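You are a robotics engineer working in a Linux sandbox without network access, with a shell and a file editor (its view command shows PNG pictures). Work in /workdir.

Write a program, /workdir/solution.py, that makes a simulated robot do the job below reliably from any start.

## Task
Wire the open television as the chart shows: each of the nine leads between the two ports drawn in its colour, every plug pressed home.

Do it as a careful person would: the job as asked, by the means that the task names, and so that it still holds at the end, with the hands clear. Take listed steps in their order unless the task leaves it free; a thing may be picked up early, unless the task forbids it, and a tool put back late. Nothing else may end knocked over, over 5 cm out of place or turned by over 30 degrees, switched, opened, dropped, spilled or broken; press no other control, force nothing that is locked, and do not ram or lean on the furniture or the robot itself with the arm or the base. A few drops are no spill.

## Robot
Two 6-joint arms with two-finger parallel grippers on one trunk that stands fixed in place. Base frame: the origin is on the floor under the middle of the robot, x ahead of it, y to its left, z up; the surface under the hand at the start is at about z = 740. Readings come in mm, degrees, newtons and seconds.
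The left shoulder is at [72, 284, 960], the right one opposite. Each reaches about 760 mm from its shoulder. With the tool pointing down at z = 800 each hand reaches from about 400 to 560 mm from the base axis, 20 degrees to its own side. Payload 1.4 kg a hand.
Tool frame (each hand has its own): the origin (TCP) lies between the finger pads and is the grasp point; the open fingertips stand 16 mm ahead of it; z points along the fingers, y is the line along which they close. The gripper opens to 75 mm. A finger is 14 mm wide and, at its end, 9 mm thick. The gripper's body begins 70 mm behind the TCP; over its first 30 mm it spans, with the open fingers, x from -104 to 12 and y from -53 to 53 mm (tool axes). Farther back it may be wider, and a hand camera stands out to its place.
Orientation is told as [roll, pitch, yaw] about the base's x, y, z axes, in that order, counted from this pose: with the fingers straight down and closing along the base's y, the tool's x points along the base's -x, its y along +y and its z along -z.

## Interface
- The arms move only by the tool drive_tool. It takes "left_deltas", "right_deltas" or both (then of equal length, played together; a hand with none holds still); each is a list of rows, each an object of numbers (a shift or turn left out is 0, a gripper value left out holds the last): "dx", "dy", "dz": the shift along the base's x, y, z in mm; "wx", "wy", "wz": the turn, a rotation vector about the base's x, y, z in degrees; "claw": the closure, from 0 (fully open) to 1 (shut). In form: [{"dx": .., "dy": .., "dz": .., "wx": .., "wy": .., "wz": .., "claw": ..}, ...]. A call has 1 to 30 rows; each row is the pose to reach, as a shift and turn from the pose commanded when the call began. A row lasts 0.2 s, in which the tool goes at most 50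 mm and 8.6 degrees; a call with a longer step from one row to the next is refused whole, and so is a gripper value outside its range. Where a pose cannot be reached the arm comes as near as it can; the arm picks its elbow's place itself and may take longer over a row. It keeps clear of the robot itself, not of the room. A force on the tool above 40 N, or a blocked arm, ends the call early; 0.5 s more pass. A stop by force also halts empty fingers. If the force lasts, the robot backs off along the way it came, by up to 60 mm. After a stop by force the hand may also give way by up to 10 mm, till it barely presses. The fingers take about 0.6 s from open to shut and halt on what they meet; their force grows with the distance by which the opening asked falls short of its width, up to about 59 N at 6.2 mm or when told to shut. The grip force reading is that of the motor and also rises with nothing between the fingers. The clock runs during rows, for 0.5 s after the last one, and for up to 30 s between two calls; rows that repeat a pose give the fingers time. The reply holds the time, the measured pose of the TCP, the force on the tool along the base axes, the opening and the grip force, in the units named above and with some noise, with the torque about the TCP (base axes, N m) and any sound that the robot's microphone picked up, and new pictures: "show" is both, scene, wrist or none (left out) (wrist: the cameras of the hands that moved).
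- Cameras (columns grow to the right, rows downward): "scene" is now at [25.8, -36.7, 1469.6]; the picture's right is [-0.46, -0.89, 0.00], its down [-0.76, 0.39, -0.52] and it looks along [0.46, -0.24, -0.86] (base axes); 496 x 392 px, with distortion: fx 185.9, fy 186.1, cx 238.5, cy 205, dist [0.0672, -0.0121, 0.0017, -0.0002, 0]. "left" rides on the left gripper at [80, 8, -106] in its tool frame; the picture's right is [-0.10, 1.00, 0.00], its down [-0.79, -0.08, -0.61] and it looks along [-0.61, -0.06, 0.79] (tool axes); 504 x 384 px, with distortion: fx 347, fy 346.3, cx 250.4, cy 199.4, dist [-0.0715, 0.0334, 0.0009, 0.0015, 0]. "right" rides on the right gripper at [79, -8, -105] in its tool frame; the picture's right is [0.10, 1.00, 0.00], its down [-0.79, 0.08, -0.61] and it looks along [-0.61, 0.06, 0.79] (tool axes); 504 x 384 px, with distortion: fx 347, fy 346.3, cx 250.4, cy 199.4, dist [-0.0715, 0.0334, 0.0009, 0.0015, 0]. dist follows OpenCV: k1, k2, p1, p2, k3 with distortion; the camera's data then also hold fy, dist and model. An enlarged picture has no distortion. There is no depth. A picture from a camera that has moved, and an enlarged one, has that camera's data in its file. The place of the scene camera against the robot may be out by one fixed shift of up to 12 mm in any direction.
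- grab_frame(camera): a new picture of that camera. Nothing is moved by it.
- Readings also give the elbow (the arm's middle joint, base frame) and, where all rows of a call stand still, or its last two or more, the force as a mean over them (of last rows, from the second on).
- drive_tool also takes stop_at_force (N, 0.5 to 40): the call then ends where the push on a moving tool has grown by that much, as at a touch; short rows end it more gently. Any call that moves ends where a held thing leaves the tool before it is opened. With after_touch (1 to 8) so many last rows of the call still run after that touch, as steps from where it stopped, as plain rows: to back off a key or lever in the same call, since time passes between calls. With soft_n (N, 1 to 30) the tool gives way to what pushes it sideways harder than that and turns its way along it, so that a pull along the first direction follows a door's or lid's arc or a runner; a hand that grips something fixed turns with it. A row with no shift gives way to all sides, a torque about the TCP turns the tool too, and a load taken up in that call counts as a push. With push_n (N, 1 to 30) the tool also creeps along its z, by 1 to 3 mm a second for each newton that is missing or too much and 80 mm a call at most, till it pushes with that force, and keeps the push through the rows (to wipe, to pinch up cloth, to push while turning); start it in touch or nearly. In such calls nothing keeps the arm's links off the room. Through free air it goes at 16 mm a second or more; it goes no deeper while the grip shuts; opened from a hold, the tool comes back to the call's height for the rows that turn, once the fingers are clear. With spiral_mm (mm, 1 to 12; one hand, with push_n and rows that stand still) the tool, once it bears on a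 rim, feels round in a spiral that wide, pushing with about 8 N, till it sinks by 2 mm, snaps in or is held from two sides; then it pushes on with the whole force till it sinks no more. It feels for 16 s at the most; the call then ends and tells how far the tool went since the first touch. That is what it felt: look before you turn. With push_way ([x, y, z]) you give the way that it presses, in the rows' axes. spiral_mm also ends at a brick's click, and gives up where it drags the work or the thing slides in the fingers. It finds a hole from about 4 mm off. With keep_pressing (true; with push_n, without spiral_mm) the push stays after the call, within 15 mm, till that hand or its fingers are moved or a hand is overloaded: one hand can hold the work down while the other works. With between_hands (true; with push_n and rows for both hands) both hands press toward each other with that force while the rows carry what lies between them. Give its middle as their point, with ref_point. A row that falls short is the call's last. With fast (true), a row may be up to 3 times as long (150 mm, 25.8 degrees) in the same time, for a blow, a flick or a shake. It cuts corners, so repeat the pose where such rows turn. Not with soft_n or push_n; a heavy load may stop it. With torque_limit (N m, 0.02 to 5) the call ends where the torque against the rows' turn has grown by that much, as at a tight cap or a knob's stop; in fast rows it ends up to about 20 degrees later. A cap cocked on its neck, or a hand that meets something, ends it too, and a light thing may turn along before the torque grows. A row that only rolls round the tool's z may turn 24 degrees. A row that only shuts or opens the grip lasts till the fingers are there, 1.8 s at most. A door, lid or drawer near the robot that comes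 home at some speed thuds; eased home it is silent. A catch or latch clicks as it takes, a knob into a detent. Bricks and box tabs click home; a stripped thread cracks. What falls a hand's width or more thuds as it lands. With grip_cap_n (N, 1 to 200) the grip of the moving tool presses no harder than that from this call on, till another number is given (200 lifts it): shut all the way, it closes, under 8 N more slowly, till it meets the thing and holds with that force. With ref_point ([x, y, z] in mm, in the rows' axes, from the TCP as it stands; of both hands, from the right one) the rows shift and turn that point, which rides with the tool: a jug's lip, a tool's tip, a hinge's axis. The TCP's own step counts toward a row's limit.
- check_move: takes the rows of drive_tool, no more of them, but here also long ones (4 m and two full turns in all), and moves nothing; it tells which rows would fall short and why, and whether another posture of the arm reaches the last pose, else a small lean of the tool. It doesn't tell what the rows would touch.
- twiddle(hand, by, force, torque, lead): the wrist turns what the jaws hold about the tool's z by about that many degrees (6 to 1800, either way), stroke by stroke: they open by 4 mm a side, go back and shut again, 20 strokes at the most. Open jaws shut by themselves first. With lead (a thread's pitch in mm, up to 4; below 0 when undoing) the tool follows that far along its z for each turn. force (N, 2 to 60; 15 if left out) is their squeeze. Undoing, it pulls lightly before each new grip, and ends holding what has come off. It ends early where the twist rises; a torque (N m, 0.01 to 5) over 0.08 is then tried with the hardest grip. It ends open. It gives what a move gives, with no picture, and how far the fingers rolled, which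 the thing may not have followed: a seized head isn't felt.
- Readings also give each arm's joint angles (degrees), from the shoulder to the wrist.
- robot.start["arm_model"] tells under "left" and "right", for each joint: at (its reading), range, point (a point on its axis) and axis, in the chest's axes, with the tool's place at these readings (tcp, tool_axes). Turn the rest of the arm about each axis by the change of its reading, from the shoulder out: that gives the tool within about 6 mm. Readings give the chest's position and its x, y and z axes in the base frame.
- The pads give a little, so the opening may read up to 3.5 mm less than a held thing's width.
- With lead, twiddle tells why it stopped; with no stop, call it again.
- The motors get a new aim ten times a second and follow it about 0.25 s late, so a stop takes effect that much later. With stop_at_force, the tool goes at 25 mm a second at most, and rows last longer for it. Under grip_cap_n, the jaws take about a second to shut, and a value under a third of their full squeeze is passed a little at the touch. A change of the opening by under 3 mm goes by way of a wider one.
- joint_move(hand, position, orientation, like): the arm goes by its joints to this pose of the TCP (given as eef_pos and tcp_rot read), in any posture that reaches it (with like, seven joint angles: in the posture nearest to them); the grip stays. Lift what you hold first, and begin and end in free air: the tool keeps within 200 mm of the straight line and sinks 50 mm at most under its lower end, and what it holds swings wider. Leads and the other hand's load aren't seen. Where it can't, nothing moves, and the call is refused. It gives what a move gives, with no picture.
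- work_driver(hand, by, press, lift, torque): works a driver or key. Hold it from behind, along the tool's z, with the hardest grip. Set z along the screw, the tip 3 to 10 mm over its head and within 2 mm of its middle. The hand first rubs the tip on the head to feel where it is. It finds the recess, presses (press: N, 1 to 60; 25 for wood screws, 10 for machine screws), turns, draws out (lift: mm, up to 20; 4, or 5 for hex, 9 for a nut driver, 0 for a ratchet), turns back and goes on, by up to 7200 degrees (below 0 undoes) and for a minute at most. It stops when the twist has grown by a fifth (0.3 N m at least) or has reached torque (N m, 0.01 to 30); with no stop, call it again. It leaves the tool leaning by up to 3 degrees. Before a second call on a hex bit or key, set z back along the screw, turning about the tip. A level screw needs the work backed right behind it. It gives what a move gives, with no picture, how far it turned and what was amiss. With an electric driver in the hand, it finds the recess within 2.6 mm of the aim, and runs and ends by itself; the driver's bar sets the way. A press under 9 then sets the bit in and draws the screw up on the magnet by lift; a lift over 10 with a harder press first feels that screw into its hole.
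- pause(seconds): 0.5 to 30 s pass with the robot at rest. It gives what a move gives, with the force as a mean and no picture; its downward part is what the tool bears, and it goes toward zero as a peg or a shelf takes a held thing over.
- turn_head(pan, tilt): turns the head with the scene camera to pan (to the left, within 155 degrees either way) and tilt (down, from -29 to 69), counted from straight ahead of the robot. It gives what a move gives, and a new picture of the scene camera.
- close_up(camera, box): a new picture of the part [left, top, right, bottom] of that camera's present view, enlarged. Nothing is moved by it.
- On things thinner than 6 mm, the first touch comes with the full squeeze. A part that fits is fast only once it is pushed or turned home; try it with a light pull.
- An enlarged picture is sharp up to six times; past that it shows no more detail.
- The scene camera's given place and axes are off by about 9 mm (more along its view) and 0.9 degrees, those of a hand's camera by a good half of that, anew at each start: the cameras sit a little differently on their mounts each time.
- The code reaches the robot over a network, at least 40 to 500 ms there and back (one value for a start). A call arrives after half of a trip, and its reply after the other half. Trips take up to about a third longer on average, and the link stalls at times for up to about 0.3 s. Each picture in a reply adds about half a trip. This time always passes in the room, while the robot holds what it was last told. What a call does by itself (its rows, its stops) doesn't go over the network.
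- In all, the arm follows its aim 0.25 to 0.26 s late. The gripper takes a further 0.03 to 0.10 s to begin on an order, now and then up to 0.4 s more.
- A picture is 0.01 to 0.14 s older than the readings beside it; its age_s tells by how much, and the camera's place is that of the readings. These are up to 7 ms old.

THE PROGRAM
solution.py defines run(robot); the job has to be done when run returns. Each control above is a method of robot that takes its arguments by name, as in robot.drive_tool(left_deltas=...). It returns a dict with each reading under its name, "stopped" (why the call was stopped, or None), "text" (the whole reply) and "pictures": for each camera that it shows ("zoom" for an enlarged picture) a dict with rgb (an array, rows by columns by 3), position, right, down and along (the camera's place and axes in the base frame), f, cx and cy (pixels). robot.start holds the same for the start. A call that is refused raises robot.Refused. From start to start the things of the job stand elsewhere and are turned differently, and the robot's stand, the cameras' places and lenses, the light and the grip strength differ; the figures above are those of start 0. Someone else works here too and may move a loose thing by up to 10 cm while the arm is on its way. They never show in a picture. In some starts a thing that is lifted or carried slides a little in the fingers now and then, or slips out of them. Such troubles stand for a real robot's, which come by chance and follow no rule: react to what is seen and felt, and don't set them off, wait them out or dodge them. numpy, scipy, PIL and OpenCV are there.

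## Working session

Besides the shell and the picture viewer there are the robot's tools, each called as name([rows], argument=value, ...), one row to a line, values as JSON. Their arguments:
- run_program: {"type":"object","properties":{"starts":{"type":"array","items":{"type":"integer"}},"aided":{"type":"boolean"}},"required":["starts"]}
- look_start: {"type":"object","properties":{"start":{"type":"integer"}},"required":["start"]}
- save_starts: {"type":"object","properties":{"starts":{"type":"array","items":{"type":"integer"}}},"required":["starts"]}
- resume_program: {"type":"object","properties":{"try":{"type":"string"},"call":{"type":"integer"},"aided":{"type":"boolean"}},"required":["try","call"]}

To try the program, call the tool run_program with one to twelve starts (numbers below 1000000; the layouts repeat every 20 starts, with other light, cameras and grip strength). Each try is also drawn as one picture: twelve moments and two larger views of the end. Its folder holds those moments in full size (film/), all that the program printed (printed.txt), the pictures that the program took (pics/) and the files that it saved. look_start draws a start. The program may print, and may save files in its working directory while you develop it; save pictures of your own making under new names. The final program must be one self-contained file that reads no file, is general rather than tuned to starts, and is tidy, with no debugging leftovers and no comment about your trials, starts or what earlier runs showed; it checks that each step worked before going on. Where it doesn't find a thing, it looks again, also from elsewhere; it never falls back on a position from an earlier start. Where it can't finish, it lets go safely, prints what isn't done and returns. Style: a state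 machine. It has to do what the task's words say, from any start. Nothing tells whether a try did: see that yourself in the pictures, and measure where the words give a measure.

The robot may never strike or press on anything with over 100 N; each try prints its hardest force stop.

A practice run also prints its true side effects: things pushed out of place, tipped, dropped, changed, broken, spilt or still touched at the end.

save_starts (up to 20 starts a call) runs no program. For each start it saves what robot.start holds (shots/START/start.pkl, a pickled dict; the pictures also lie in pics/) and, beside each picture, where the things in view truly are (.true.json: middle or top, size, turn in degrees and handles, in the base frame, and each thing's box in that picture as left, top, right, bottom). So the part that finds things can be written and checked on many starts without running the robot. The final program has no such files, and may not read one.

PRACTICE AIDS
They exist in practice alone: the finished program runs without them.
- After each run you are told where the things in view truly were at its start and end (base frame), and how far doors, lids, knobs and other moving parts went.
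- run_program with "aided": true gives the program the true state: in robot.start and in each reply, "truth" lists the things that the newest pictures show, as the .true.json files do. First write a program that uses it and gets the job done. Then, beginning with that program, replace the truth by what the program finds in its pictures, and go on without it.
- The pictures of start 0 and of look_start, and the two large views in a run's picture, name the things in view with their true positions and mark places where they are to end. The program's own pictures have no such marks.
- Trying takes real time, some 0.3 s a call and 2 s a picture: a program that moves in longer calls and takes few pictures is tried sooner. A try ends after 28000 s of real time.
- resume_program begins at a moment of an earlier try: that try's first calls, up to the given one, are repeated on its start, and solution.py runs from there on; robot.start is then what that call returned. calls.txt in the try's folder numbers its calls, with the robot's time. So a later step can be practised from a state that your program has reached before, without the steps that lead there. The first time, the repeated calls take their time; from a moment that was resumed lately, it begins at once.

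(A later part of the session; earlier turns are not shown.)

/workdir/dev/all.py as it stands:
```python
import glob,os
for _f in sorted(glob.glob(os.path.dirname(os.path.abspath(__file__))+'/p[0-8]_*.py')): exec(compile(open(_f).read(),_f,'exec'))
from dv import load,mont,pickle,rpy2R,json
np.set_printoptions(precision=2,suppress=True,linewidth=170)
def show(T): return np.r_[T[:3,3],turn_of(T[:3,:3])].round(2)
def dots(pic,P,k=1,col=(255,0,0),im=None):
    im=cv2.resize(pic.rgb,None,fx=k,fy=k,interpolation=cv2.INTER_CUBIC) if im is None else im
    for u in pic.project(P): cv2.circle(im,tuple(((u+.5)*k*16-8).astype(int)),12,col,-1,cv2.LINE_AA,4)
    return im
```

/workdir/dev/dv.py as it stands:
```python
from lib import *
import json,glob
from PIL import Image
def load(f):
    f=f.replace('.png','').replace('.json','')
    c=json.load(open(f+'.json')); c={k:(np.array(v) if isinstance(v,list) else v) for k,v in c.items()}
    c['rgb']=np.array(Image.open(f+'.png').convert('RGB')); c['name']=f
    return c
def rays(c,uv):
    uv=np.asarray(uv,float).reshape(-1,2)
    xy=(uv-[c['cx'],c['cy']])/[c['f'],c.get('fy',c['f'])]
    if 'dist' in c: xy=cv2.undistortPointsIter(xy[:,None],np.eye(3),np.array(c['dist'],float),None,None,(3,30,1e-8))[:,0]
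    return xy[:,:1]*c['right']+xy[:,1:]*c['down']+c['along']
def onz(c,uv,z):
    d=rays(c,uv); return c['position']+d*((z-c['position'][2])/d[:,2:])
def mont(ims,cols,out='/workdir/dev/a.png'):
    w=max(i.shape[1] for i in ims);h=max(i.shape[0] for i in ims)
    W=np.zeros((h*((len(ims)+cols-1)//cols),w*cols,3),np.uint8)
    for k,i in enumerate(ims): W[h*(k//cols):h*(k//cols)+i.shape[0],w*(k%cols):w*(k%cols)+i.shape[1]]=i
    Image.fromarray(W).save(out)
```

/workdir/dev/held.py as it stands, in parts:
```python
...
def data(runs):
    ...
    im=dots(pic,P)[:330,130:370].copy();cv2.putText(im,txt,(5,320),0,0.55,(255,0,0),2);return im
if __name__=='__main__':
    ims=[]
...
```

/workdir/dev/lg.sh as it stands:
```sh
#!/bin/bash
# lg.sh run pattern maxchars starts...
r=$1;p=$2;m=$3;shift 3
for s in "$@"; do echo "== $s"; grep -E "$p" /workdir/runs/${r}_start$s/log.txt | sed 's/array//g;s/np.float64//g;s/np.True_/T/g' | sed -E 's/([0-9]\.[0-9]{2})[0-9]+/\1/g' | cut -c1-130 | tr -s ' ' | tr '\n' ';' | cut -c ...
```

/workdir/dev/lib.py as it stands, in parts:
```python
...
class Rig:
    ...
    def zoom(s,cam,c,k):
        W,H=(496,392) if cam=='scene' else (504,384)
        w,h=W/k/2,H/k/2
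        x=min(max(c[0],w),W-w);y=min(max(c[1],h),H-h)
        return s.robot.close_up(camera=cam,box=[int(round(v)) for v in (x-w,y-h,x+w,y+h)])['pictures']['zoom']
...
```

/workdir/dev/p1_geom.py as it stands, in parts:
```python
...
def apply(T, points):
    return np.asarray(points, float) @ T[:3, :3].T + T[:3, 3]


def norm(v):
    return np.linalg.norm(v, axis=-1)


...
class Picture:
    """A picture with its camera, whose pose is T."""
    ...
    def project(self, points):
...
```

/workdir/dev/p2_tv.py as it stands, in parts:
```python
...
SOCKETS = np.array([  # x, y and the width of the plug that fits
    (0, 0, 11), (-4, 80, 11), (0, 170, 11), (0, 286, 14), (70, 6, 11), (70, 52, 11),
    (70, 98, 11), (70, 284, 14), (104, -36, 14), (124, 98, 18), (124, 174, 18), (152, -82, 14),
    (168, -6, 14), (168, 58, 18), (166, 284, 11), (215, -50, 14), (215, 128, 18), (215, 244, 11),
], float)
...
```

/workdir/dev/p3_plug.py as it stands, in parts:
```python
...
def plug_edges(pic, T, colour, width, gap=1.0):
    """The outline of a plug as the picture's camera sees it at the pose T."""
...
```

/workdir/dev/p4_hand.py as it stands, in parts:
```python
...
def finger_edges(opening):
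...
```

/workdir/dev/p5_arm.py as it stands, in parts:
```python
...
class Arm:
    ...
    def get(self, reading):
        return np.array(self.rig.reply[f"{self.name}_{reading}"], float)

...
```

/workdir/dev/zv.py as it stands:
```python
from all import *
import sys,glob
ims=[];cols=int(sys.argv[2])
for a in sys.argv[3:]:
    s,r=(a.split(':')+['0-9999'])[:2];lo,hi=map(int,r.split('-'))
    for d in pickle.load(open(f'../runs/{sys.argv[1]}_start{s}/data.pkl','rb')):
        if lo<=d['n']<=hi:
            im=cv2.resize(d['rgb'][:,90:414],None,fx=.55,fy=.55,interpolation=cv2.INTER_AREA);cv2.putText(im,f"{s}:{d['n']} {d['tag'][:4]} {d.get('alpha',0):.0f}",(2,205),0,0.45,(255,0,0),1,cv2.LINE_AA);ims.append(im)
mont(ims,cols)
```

run_program(starts=[0,2,3,9,11,12], aided=true)

```text
start 0: the program ran to its end; ended at 275 s after 179 calls; force stops 0; side effects: none; picture: runs/030_start0/film.png
truly, at the start (base frame, mm): yellow lead middle [388.0, -165.0, 746.0]; yellow plug middle [275.0, -165.0, 748.0], turned -90.0 degrees; yellow plug middle [501.0, -165.0, 748.0], turned -90.0 degrees; blue lead middle [388.0, -200.0, 746.0]; blue plug middle [275.0, -200.0, 748.0], turned -90.0 degrees; blue plug middle [501.0, -200.0, 748.0], turned -90.0 degrees; brown lead middle [388.0, -235.0, 746.0]; brown plug middle [275.0, -235.0, 748.0], turned -90.0 degrees; brown plug middle [501.0, -235.0, 748.0], turned -90.0 degrees; green lead middle [388.0, -270.0, 746.0]; green plug middle [275.0, -270.0, 748.0], turned -90.0 degrees; green plug middle [501.0, -270.0, 748.0], turned -90.0 degrees; white lead middle [388.0, -305.0, 746.0]; white plug middle [275.0, -305.0, 748.0], turned -90.0 degrees; white plug middle [501.0, -305.0, 748.0],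 turned -90.0 degrees; pink lead middle [388.0, -340.0, 746.0]
truly, at the end (base frame, mm): yellow lead middle [416.0, 28.0, 801.0]; yellow plug middle [326.0, 33.0, 796.0], turned -89.0 degrees; yellow plug middle [513.0, 26.0, 750.0], turned -92.0 degrees; blue lead middle [435.0, 115.0, 787.0]; blue plug middle [410.0, 21.0, 787.0], turned -27.0 degrees; blue plug middle [491.0, 204.0, 774.0], turned -54.0 degrees; brown lead middle [275.0, -72.0, 798.0]; brown plug middle [249.0, -139.0, 752.0], turned 1.0 degrees; brown plug middle [364.0, -46.0, 794.0], turned -91.0 degrees; green lead middle [395.0, -271.0, 746.0]; green plug middle [282.0, -273.0, 748.0], turned -89.0 degrees; green plug middle [507.0, -270.0, 748.0], turned -89.0 degrees; white lead middle [388.0, -305.0, 746.0]; white plug middle [275.0, -305.0, 748.0], turned -90.0 degrees; white plug middle [501.0, -305.0, 748.0], turned -90.0 degrees; pink lead middle [388.0, -340.0, 746.0]

start 2: the program ran to its end; ended at 290 s after 180 calls; force stops 0; side effects: none; picture: runs/030_start2/film.png
truly, at the start (base frame, mm): yellow lead middle [391.0, -218.0, 746.0]; yellow plug middle [278.0, -211.0, 748.0], turned -94.0 degrees; yellow plug middle [504.0, -226.0, 748.0], turned -94.0 degrees; blue lead middle [389.0, -253.0, 746.0]; blue plug middle [276.0, -246.0, 748.0], turned -94.0 degrees; blue plug middle [501.0, -261.0, 748.0], turned -94.0 degrees; brown lead middle [386.0, -288.0, 746.0]; brown plug middle [274.0, -280.0, 748.0], turned -94.0 degrees; brown plug middle [499.0, -296.0, 748.0], turned -94.0 degrees; green lead middle [384.0, -323.0, 746.0]; green plug middle [271.0, -315.0, 748.0], turned -94.0 degrees; green plug middle [497.0, -331.0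, 748.0], turned -94.0 degrees; white lead middle [382.0, -358.0, 746.0]; white plug middle [269.0, -350.0, 748.0], turned -94.0 degrees; white plug middle [494.0, -366.0, 748.0], turned -94.0 degrees; pink lead middle [379.0, -393.0, 746.0]
truly, at the end (base frame, mm): yellow lead middle [440.0, 36.0, 799.0]; yellow plug middle [377.0, 5.0, 783.0], turned -83.0 degrees; yellow plug middle [503.0, -21.0, 779.0], turned -88.0 degrees; blue lead middle [525.0, 96.0, 806.0]; blue plug middle [468.0, 48.0, 797.0], turned -85.0 degrees; blue plug middle [513.0, 176.0, 786.0], turned 63.0 degrees; brown lead middle [323.0, -92.0, 786.0]; brown plug middle [253.0, -167.0, 747.0], turned -28.0 degrees; brown plug middle [416.0, -50.0, 794.0], turned -77.0 degrees; green lead middle [407.0, 66.0, 784.0]; green plug middle [315.0, 44.0, 780.0], turned -93.0 degrees; green plug middle [481.0, 142.0, 776.0], turned -22.0 degrees; white lead middle [381.0, -358.0, 746.0]; white plug middle [269.0, -350.0, 748.0], turned -94.0 degrees; white plug middle [494.0, -365.0, 748.0], turned -94.0 degrees; pink lead middle [379.0, -393.0, 746.0]

start 3: the program ran to its end; ended at 272 s after 181 calls; force stops 0; side effects: none; picture: runs/030_start3/film.png
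truly, at the start (base frame, mm): yellow lead middle [382.0, -165.0, 746.0]; yellow plug middle [269.0, -174.0, 748.0], turned -86.0 degrees; yellow plug middle [494.0, -157.0, 748.0], turned -86.0 degrees; blue lead middle [384.0, -200.0, 746.0]; blue plug middle [272.0, -209.0, 748.0], turned -86.0 degrees; blue plug middle [497.0, -191.0, 748.0], turned -86.0 degrees; brown lead middle [387.0, -235.0, 746.0]; brown plug middle [274.0, -244.0, 748.0], turned -86.0 degrees; brown plug middle [500.0, -226.0, 748.0], turned -86.0 degrees; green lead middle [390.0, -270.0, 746.0]; green plug middle [277.0, -278.0, 748.0], turned -86.0 degrees; green plug middle [502.0, -261.0, 748.0], turned -86.0 degrees; white lead middle [392.0, -305.0, 746.0]; white plug middle [280.0, -313.0, 748.0], turned -86.0 degrees; white plug middle [505.0, -296.0, 748.0], turned -86.0 degrees; pink lead middle [395.0, -340.0, 746.0]
truly, at the end (base frame, mm): yellow lead middle [370.0, -163.0, 746.0]; yellow plug middle [257.0, -164.0, 749.0], turned -89.0 degrees; yellow plug middle [483.0, -161.0, 748.0], turned -89.0 degrees; blue lead middle [475.0, 149.0, 801.0]; blue plug middle [432.0, 90.0, 798.0], turned -90.0 degrees; blue plug middle [480.0, 252.0, 781.0], turned 14.0 degrees; brown lead middle [276.0, -18.0, 792.0]; brown plug middle [181.0, -32.0, 735.0], turned -90.0 degrees; brown plug middle [363.0, -4.0, 797.0], turned -91.0 degrees; green lead middle [329.0, 95.0, 795.0]; green plug middle [243.0, 36.0, 784.0], turned -57.0 degrees; green plug middle [414.0, 165.0, 776.0], turned -47.0 degrees; white lead middle [392.0, -305.0, 746.0]; white plug middle [280.0, -313.0, 748.0], turned -86.0 degrees; white plug middle [505.0, -296.0, 748.0], turned -86.0 degrees; pink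 lead middle [395.0, -340.0, 746.0]

start 9: the program ran to its end; ended at 223 s after 147 calls; force stops 0; side effects: none; picture: runs/030_start9/film.png
truly, at the start (base frame, mm): yellow lead middle [338.0, -165.0, 746.0]; yellow plug middle [225.0, -165.0, 748.0], turned -90.0 degrees; yellow plug middle [451.0, -165.0, 748.0], turned -90.0 degrees; blue lead middle [338.0, -200.0, 746.0]; blue plug middle [225.0, -200.0, 748.0], turned -90.0 degrees; blue plug middle [451.0, -200.0, 748.0], turned -90.0 degrees; brown lead middle [338.0, -235.0, 746.0]; brown plug middle [225.0, -235.0, 748.0], turned -90.0 degrees; brown plug middle [451.0, -235.0, 748.0], turned -90.0 degrees; green lead middle [338.0, -270.0, 746.0]; green plug middle [225.0, -270.0, 748.0], turned -90.0 degrees; green plug middle [451.0, -270.0, 748.0], turned -90.0 degrees; white lead middle [338.0, -305.0, 746.0]; white plug middle [225.0, -305.0, 748.0], turned -90.0 degrees; white plug middle [451.0, -305.0, 748.0], turned -90.0 degrees; pink lead middle [338.0, -340.0, 746.0]
truly, at the end (base frame, mm): yellow lead middle [374.0, 26.0, 785.0]; yellow plug middle [267.0, 41.0, 791.0], turned -90.0 degrees; yellow plug middle [477.0, 5.0, 749.0], turned -102.0 degrees; blue lead middle [441.0, 99.0, 773.0]; blue plug middle [370.0, 36.0, 797.0], turned -104.0 degrees; blue plug middle [477.0, 200.0, 749.0], turned -92.0 degrees; brown lead middle [338.0, -235.0, 746.0]; brown plug middle [225.0, -235.0, 748.0], turned -90.0 degrees; brown plug middle [451.0, -235.0, 748.0], turned -90.0 degrees; green lead middle [295.0, -6.0, 788.0]; green plug middle [204.0, -21.0, 793.0], turned -139.0 degrees; green plug middle [319.0, 69.0, 782.0], turned -117.0 degrees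; white lead middle [338.0, -306.0, 746.0]; white plug middle [225.0, -305.0, 748.0], turned -90.0 degrees; white plug middle [451.0, -305.0, 748.0], turned -89.0 degrees; pink lead middle [338.0, -340.0, 746.0]

start 11: the program ran to its end; ended at 320 s after 184 calls; force stops 0; side effects: none; picture: runs/030_start11/film.png
truly, at the start (base frame, mm): yellow lead middle [401.0, -225.0, 746.0]; yellow plug middle [289.0, -212.0, 748.0], turned -97.0 degrees; yellow plug middle [513.0, -239.0, 748.0], turned -97.0 degrees; blue lead middle [397.0, -260.0, 746.0]; blue plug middle [284.0, -246.0, 748.0], turned -97.0 degrees; blue plug middle [509.0, -274.0, 748.0], turned -97.0 degrees; brown lead middle [392.0, -295.0, 746.0]; brown plug middle [280.0, -281.0, 748.0], turned -97.0 degrees; brown plug middle [505.0, -308.0, 748.0], turned -97.0 degrees; green lead middle [388.0, -329.0, 746.0]; green plug middle [276.0, -316.0, 748.0], turned -97.0 degrees; green plug middle [500.0, -343.0, 748.0], turned -97.0 degrees; white lead middle [384.0, -364.0, 746.0]; white plug middle [272.0, -351.0, 748.0], turned -97.0 degrees; white plug middle [496.0, -378.0, 748.0], turned -97.0 degrees; pink lead middle [380.0, -399.0, 746.0]
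truly, at the end (base frame, mm): yellow lead middle [491.0, -49.0, 784.0]; yellow plug middle [390.0, -38.0, 787.0], turned -91.0 degrees; yellow plug middle [596.0, -68.0, 747.0], turned -102.0 degrees; blue lead middle [564.0, 51.0, 774.0]; blue plug middle [610.0, -37.0, 751.0], turned 25.0 degrees; blue plug middle [516.0, 153.0, 775.0], turned 21.0 degrees; brown lead middle [326.0, -102.0, 785.0]; brown plug middle [243.0, -161.0, 747.0], turned -39.0 degrees; brown plug middle [426.0, -76.0, 785.0], turned -90.0 degrees; green lead middle [379.0, 63.0, 783.0]; green plug middle [279.0, 35.0, 777.0], turned -73.0 degrees; green plug middle [485.0, 98.0, 775.0], turned -69.0 degrees; white lead middle [384.0, -361.0, 746.0]; white plug middle [271.0, -348.0, 748.0], turned -96.0 degrees; white plug middle [496.0, -376.0, 748.0], turned -98.0 degrees; pink lead middle [379.0, -396.0, 746.0]

start 12: the program ran to its end; ended at 282 s after 201 calls; force stops 0; side effects: none; picture: runs/030_start12/film.png
truly, at the start (base frame, mm): yellow lead middle [393.0, -123.0, 746.0]; yellow plug middle [281.0, -117.0, 748.0], turned -93.0 degrees; yellow plug middle [506.0, -130.0, 748.0], turned -93.0 degrees; blue lead middle [391.0, -158.0, 746.0]; blue plug middle [278.0, -151.0, 748.0], turned -93.0 degrees; blue plug middle [504.0, -165.0, 748.0], turned -93.0 degrees; brown lead middle [389.0, -193.0, 746.0]; brown plug middle [276.0, -186.0, 748.0], turned -93.0 degrees; brown plug middle [502.0, -200.0, 748.0], turned -93.0 degrees; green lead middle [387.0, -228.0, 746.0]; green plug middle [274.0, -221.0, 748.0], turned -93.0 degrees; green plug middle [500.0, -235.0, 748.0], turned -93.0 degrees; white lead middle [385.0, -263.0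, 746.0]; white plug middle [272.0, -256.0, 748.0], turned -93.0 degrees; white plug middle [498.0, -270.0, 748.0], turned -93.0 degrees; pink lead middle [383.0, -298.0, 746.0]
truly, at the end (base frame, mm): yellow lead middle [457.0, 73.0, 784.0]; yellow plug middle [359.0, 101.0, 783.0], turned 116.0 degrees; yellow plug middle [553.0, 39.0, 749.0], turned -13.0 degrees; blue lead middle [522.0, 125.0, 764.0]; blue plug middle [449.0, 64.0, 784.0], turned -69.0 degrees; blue plug middle [555.0, 223.0, 744.0], turned -2.0 degrees; brown lead middle [315.0, -30.0, 807.0]; brown plug middle [231.0, -68.0, 749.0], turned -57.0 degrees; brown plug middle [387.0, -2.0, 798.0], turned -89.0 degrees; green lead middle [371.0, 66.0, 804.0]; green plug middle [275.0, 39.0, 794.0], turned -81.0 degrees; green plug middle [469.0, 110.0, 779.0], turned -66.0 degrees; white lead middle [386.0, -258.0, 746.0]; white plug middle [273.0, -251.0, 748.0], turned -93.0 degrees; white plug middle [498.0, -267.0, 748.0], turned -96.0 degrees; pink lead middle [383.0, -293.0, 746.0]
```

```bash
cd /workdir; for s in 0 2 3; do echo "== $s"; grep -E "JOB|MISSED| T |RESULT|GRIP" runs/030_start$s/log.txt | sed -E 's/array//g;s/np.float64//g;s/([0-9]\.[0-9])[0-9]+/\1/g;s/ F \[.*//;s/true \(\[[^]]*\], /t=/;s/ meant.*//;s/     T //' | tr -s ' ' | tr '\n' ';' | sed 's/;GRIP/\nGRIP/g'; echo; done; cd dev; python zv.py 030 10 0 2 3
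```

```text
== 0
GRIP 0 17.3 5.8;JOB blue 13 lean -35 alpha 58 60;hover [-0.7 1.3 4.2] tilt 25 t=25);pivot [ 8. 1.1 16.2] lead [-6.2 -2.7 -5. ] t=24);pivot [ 6.1 1. 16.2] lead [-9.1 -1.9 -5.2] t=26);pivot [ 4.4 0.4 17.3] lead [-12.2 -1. -5.8] t=22);pivot [-2.2 0.1 18. ] lead [-10.9 -0.6 -5.7] t=5);relaxed [ 0.2 4.3 16.8] snap False t=6);press 0 [-0.4 4.8 16.2] snap False t=6);press 1 [ 0.4 5.4 15.7] snap False t=5);press 2 [ 4.1 7.3 15.2] snap False t=4);RESULT blue False D 130 phi 85
GRIP 0 11.0 2.4;JOB yellow 5 lean -25 alpha 57 60;hover [ 0.1 -1.4 3.3] tilt 35 t=36);pivot [11.1 1. 14.2] lead [-7.1 -1.8 -3.8] t=47);pivot [10.1 0.9 14. ] lead [-10.9 -1.4 -4.9] t=45);pivot [ 6.8 0.8 14.1] lead [-12.4 -1.1 -5.1] t=36);pivot [ 0.3 1.2 14.7] lead [-11.2 -1.3 -5.6] t=19);relaxed [ 0.5 1.5 13.3] snap False t=19);press 0 [ 0.8 0.9 12.3] snap False t=19);press 1 [ 1.2 0.5 11.8] snap False t=18);press 2 [ 0.7 -0.2 9.6] snap False t=18);RESULT yellow False D 130 phi -20
GRIP 1 10.7 6.3;JOB green 0 lean -20 alpha 57 109;hover [-0.6 -0.2 2.5] tilt 89 t=90);pivot [16.9 -0.2 -2.1] lead [-5.3 -1.2 -1.9] t=90);relaxed [15.5 1.9 1.2] snap False t=90);RESULT green False D 130 phi 35
GRIP 0 13.8 1.5;JOB brown 8 lean 15 alpha -50 -49;hover [ 0.9 -0.2 3.8] tilt -34 t=34);pivot [-3.5 1.2 12.1] lead [-0.3 -0.3 -2.2] t=43);pivot [0.6 2.3 9. ] lead [ 0.2 -1.3 -0.8] t=44);relaxed [0.6 2.1 8.7] snap False t=44);press 0 [1.3 2.7 8.3] snap False t=44);press 1 [1.2 3. 7.4] snap False t=44);press 2 [1.1 4.1 6.8] snap False t=44);RESULT brown False D 130 phi 215;
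== 2
GRIP 0 17.7 3.5;JOB blue 13 lean -35 alpha 57 60;hover [-0.2 -0.6 2.4] tilt 25 t=24);pivot [ 8.8 1. 17.5] lead [-7.5 -2. -5.8] t=26);pivot [ 4. 0.6 17.4] lead [-7.6 -1.3 -5.2] t=25);pivot [ 2.7 0.4 17.6] lead [-10.8 -1. -5.3] t=21);pivot [-1.4 0.5 18.8] lead [-10.5 -1.2 -6.1] t=8);relaxed [ 0.1 0.6 17.5] snap False t=11);press 0 [-0.5 0.7 15.6] snap False t=11);press 1 [-0.9 0.8 14.9] snap False t=10);press 2 [-0.8 0.1 12.7] snap False t=10);RESULT blue False D 150 phi 85
GRIP 0 10.6 5.7;JOB yellow 4 lean -35 alpha 57 58;hover [0.1 1.4 3.4] tilt 23 t=22);pivot [ 6.7 -0.2 14.5] lead [-5.7 -1. -3. ] t=14);pivot [ 3.4 -0.2 14.1] lead [-7.4 -1.3 -4. ] t=4);pivot [ 0.1 0.3 13.4] lead [-7.9 -1.4 -4.5] t=7);relaxed [ 0.1 1.9 12.1] snap False t=8);press 0 [ 1.1 2.6 11.4] snap False t=9);press 1 [2.7 4.8 7.4] snap False t=10);press 2 [3.7 3.9 6.7] snap False t=10);RESULT yellow False D 150 phi -20
GRIP 1 10.8 3.5;JOB green 1 lean -20 alpha 57 57;hover [ 0.1 -1.1 3. ] tilt 37 t=36);pivot [ 2.9 -0.1 8.7] lead [0.6 0.1 0.8] t=36);pivot [-0.4 -1. 8.2] lead [-0. 0.9 -0.2] t=36);relaxed [ 0.5 -0.6 8.8] snap False t=36);press 0 [ 0.4 -1.1 2.2] snap False t=36);press 1 [ 0.2 -0.1 -5.9] snap False t=36);press 2 [ -1.3 -0.4 -12.4] snap False t=36);RESULT green False D 150 phi 25
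GRIP 0 13.7 2.9;JOB brown 8 lean 10 alpha -50 -52;hover [-0.2 -0.2 2.7] tilt -42 t=42);pivot [-5.3 -1. 11. ] lead [ 0.5 0.3 -2.4] t=52);pivot [0.1 0.3 8.7] lead [-0.1 -0.2 -1.6] t=53);relaxed [ 0.2 -0.3 9.5] snap False t=53);press 0 [ 0.1 -0.6 7.2] snap False t=53);press 1 [ 1.4 -0.4 6.7] snap False t=53);press 2 [ 1.7 -0.7 5.9] snap False t=53);RESULT brown False D 150 phi 215;
== 3
GRIP 0 17.8 3.9;JOB blue 13 lean -35 alpha 58 60;hover [1.2 1.4 3.8] tilt 25 t=25);pivot [ 7.5 0.4 17.5] lead [-5.4 -1.5 -5.9] t=24);pivot [ 4.9 1.1 17.8] lead [-7.9 -1.7 -5.2] t=24);pivot [ 3.9 1.3 17.5] lead [-11.7 -1.6 -4.6] t=22);pivot [-1. 1. 18.3] lead [-11.8 -0.6 -5.9] t=9);relaxed [-2.6 1.2 17.4] snap False t=6);press 0 [-3.1 1.3 16.7] snap False t=5);press 1 [-1.9 0.6 16.6] snap False t=5);press 2 [-2.1 0.4 15.4] snap False t=5);RESULT blue False D 170 phi 85
GRIP 0 11.1 1.4;JOB yellow 5 lean -30 alpha 58 118;hover [ 0.4 -0.3 2.4] tilt 88 t=90);pivot [17.5 0.3 -1.5] lead [-6.5 -1.7 -1.9] t=90);relaxed [15.1 1.7 2.8] snap False t=90);RESULT yellow False D 170 phi -20
GRIP 0 10.9 1.0;JOB green 0 lean -20 alpha 58 61;hover [0.4 0.2 1.7] tilt 41 t=41);pivot [ 6.8 -0.2 9.4] lead [-1.7 -0.2 -0.9] t=57);pivot [ 2.6 -0.1 7.5] lead [-2.4 -0.2 -0.5] t=57);pivot [-2.5 0.7 7.9] lead [-1.3 -1. -2.3] t=57);relaxed [-1.9 3.3 7.3] snap False t=58);press 0 [-2.3 3.5 5.4] snap False t=58);press 1 [-3.9 4.4 4.2] snap False t=58);press 2 [-4.9 5. 3.1] snap False t=58);RESULT green False D 170 phi 35
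GRIP 0 14.2 3.1;JOB brown 8 lean 10 alpha -50 -50;hover [-0.6 0.2 2.4] tilt -40 t=40);pivot [-12.1 0.4 11.4] lead [ 6.1 0. -2.8] t=44);pivot [-11.2 -0.1 11.5] lead [ 9.8 0.4 -4. ] t=43);pivot [-11. 0.2 11.8] lead [13.5 -0.3 -5.3] t=41);pivot [-9.7 -0.1 12.9] lead [16.5 -0.6 -6. ] t=38);pivot [-6.9 -0.5 13.4] lead [18.4 -0.3 -5.9] t=31);pivot [ 0.2 -1.4 14.7] lead [15.5 -0.2 -6.4] t=12);relaxed [-0. -1.1 13.8] snap False t=14);press 0 [-0.6 -0.7 13.2] snap False t=14);press 1 [-1.4 0.1 12.5] snap False t=14);press 2 [ 0.2 -0.7 11.1] snap False t=14);RESULT brown False D 170 phi 215;
```

View /workdir/dev/a.png

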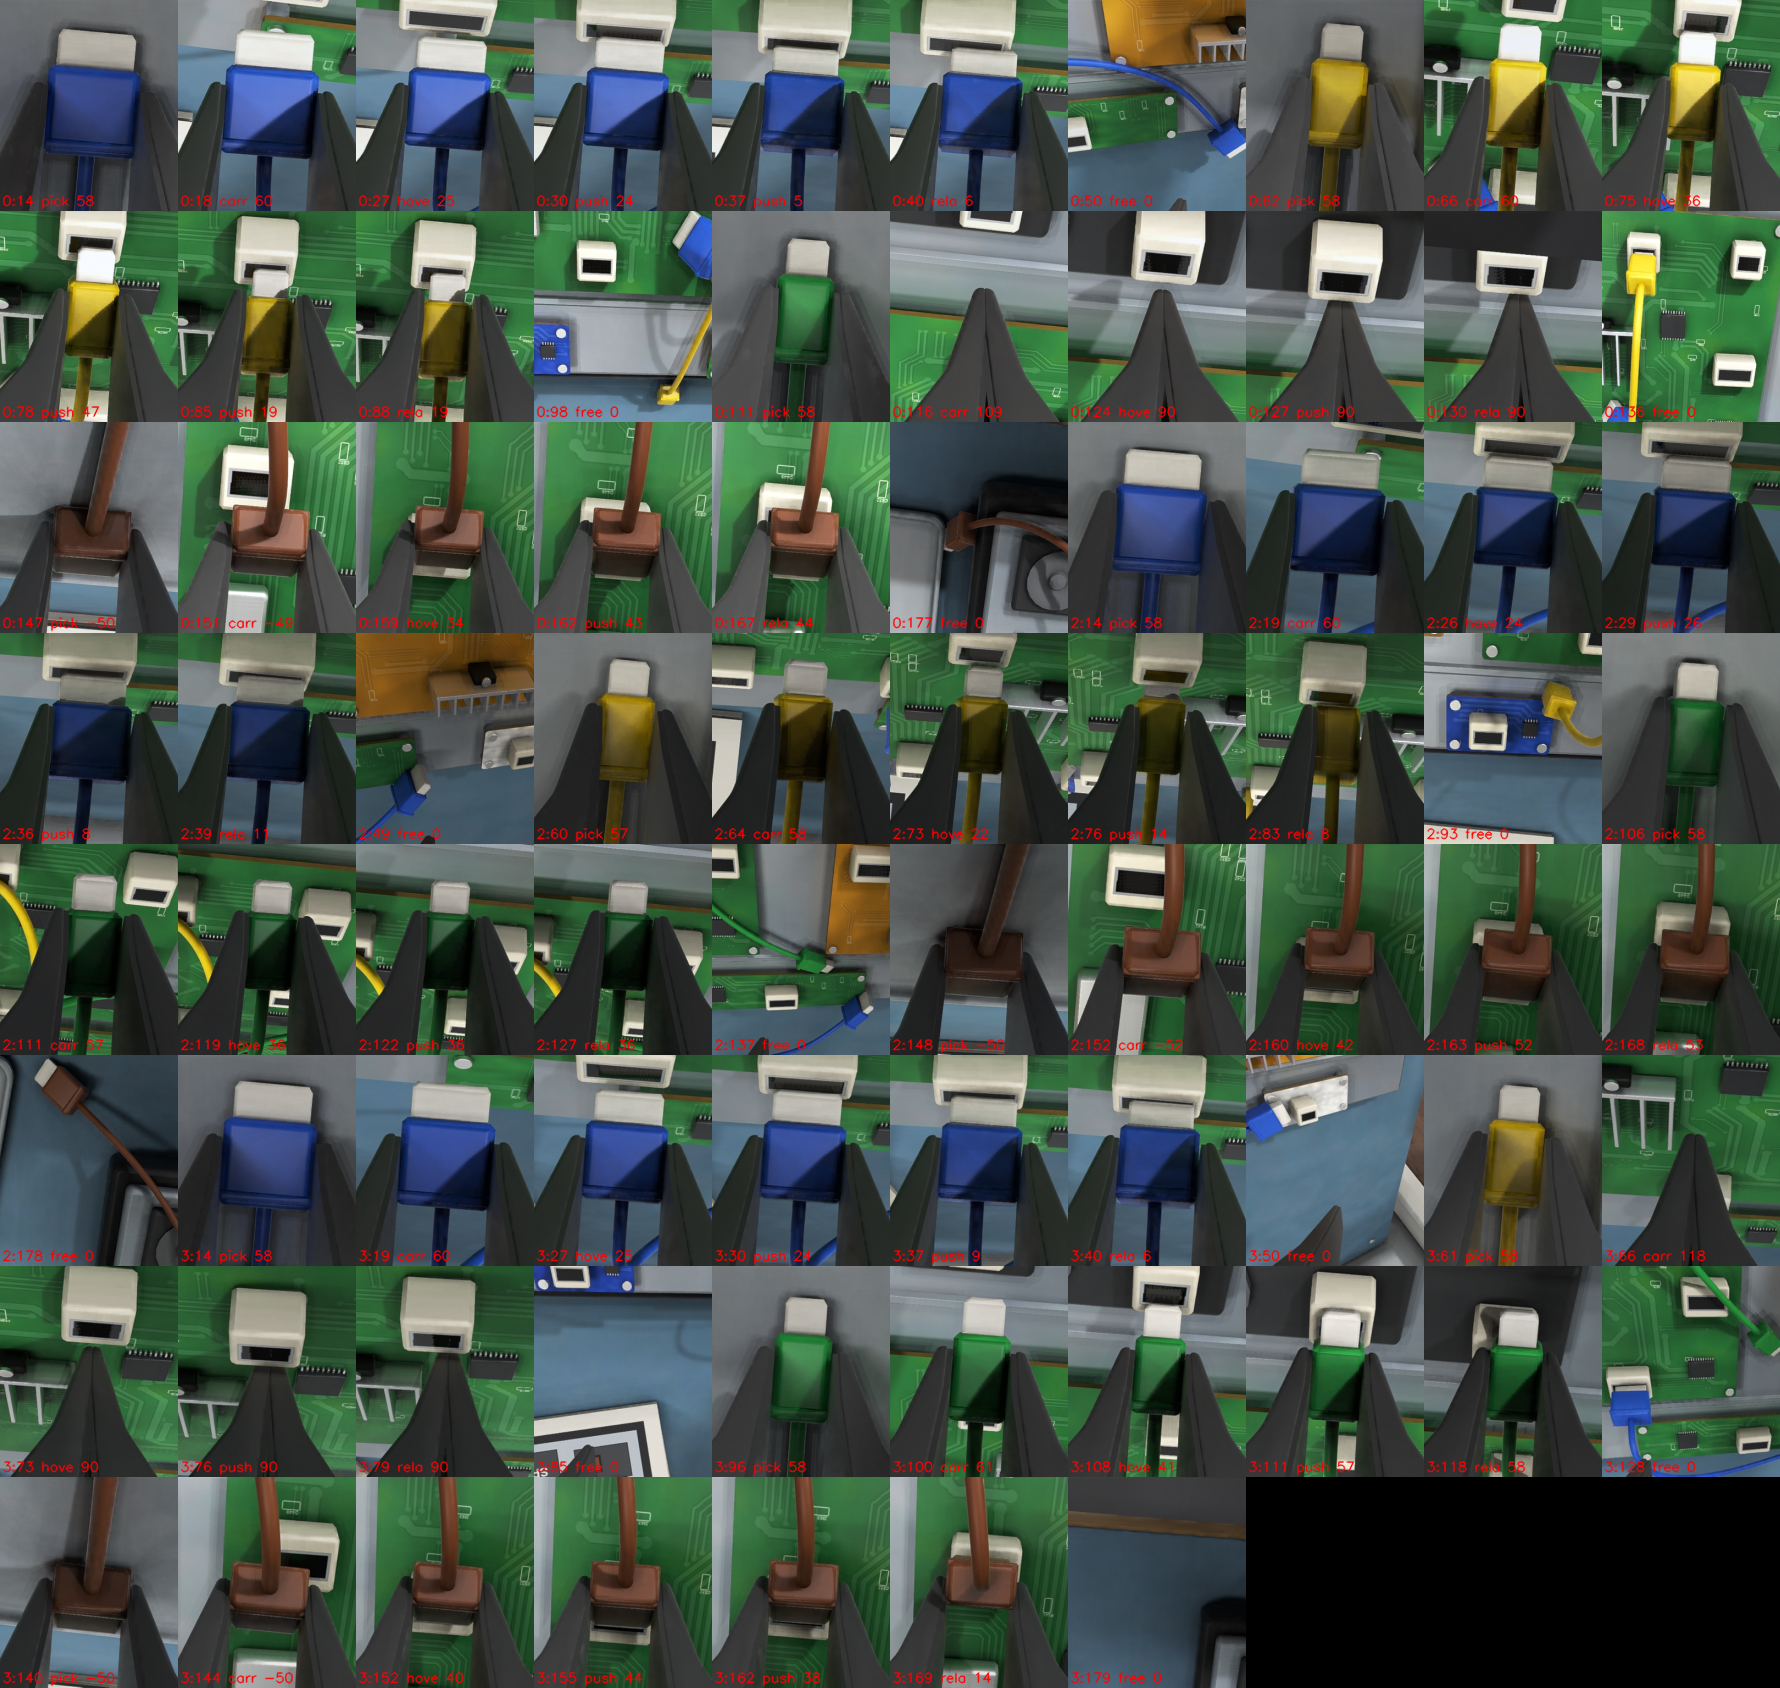

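```bash
cd /workdir/dev; ./lg.sh 030 "floor by|^H |borne" 700 0 2 3; cat > ov.py <<'E'
from all import *
import sys
def mk(d):
    T=d['tool']@d['mount']
    return Picture(dict(rgb=d['rgb'],position=T[:3,3],right=T[:3,0],down=T[:3,1],along=T[:3,2],f=d['f'][0],cx=d['c'][0],cy=d['c'][1]))
def wire(p,P,im,col,k=1):
    u=((p.project(P)+.5)*k*16-8).astype(np.int32);cv2.polylines(im,[u],True,col,1,cv2.LINE_AA,4)
def rect(x,y,a,b,z): return np.array([[x-a,y-b,z],[x+a,y-b,z],[x+a,y+b,z],[x-a,y+b,z]])
def overlay(d,H=None):
    p=mk(d);im=d['rgb'].copy();H=d['H'] if H is None else H
    for x,y,w in SOCKETS:
        if norm(d['tool'][:2,3]-[x,y])<45:
            wire(p,rect(x,y,2.8,(w-2.4)/2,0),im,(255,0,0));wire(p,rect(x,y,6.5,w/2+1,0),im,(255,0,0));wire(p,rect(x,y,6.5,w/2+1,-11.5),im,(255,0,255))
    T=d['tool']@H
    return dots(p,apply(T,plug_edges(p,T,d['col'],d['w'])[:,:3]),col=(0,255,255),im=im)
if __name__=='__main__':
    ims=[]
    for a in sys.argv[3:]:
        s,r=a.split(':');ns=[int(v) for v in r.split(',')]
        for d in pickle.load(open(f'../runs/{sys.argv[1]}_start{s}/data.pkl','rb')):
            if d['n'] in ns:
                im=overlay(d)[:,60:444].copy();cv2.putText(im,f"{s}:{d['n']} {d['tag']} {d.get('alpha',0):.0f}",(2,378),0,0.6,(255,0,0),1,cv2.LINE_AA);ims.append(im)
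    mont(ims,int(sys.argv[2]))
E
python ov.py 030 5 0:27,30,75,78,159 2:73,76 3:108,111,155
```

```text
== 0
 borne 3 6.13;floor by touch -38.38 by sight -41.62;H [-1.3 0. 14.4] 58.07; borne 3 14.74;floor by touch -36.31 by sight -49.29;H [-2.5 0. 13.8] 57.12; borne 3 7.72;floor by touch -37.79 by sight -42.92;H [-2.7 0. 13.6] 57.45; borne 3 3.56;floor by touch -42.13 by sight -42.93;H [ 2.9 0. 13.9] -49.76;

== 2
 borne 3 12.74;floor by touch -46.36 by sight -57.25;H [-3.5 0. 13.1] 57.26; borne 3 11.93;floor by touch -75.41 by sight -85.20;H [-3.7 0. 12.9] 57.02; borne 3 11.47;floor by touch -70.89 by sight -81.04;H [-4.8 0. 12.3] 56.97; borne 3 4.27;floor by touch -34.39 by sight -35.88;H [ 3.4 0. 13.4] -49.60;

== 3
 borne 3 6.17;floor by touch -35.38 by sight -38.66;H [-2. 0. 14.] 57.75; borne 3 8.10;floor by touch -32.19 by sight -37.80;H [-2.7 0. 13.6] 57.83; borne 3 6.66;floor by touch -37.37 by sight -41.04;H [-1.9 0. 14.1] 57.62; borne 3 4.05;floor by touch -42.31 by sight -43.77;H [ 3. 0. 13.8] -49.87;
```

View /workdir/dev/a.png

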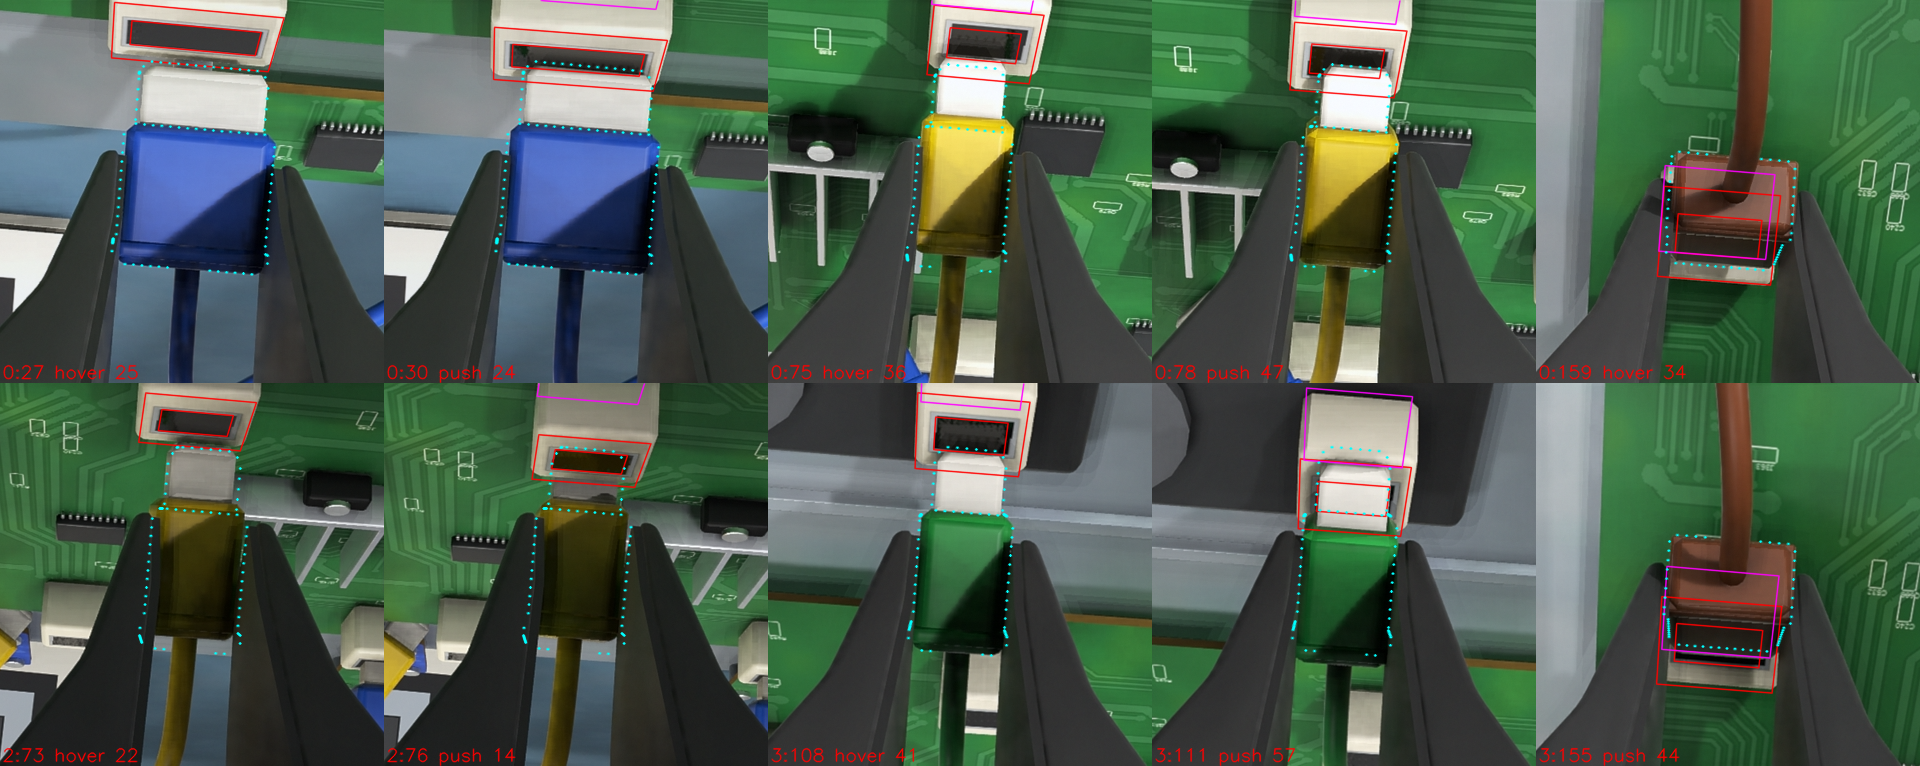

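```bash
cd /workdir/dev; python - <<'E'
from all import *
import glob,re
ims=[]
for s in (0,2,3):
    d=pickle.load(open(f'../runs/030_start{s}/data.pkl','rb'))[0]
    fs=sorted(glob.glob(f'../runs/030_start{s}/pics/*zoom.png'))
    for f,op in ((f'../runs/030_start{s}/pics/000_right.png',75),(fs[0],60),(fs[1],27)):
        c=load(f);p=Picture(c);p.T=d['mount'];k=2 if op==75 else 2
        im=dots(p,finger_edges(op)[:,:3],k=k)
        u=p.project([0,0,13.2])*k;y0=int(np.clip(u[1]-60,0,768-330));ims.append(im[y0:y0+330,170:840] if op!=60 else cv2.resize(im[y0:y0+330],(670,220)))
mont(ims,3)
E
grep -m3 -E "#(6|8) r" ../runs/030_start2/log.txt | cut -c1-120
```

```text
  #6 r t=13 n=8 [ -44.6 -217.3   29.3    2.1   31.6   -8.9] F [-0.2  0.3  1. ] w 60.0 0.0 
  #8 r t=18 n=13 [ -38.4 -231.2  -16.7    2.4   32.1   -8.2] F [ 0.4  0.4 -0.2] w 26.8 0.2 
```

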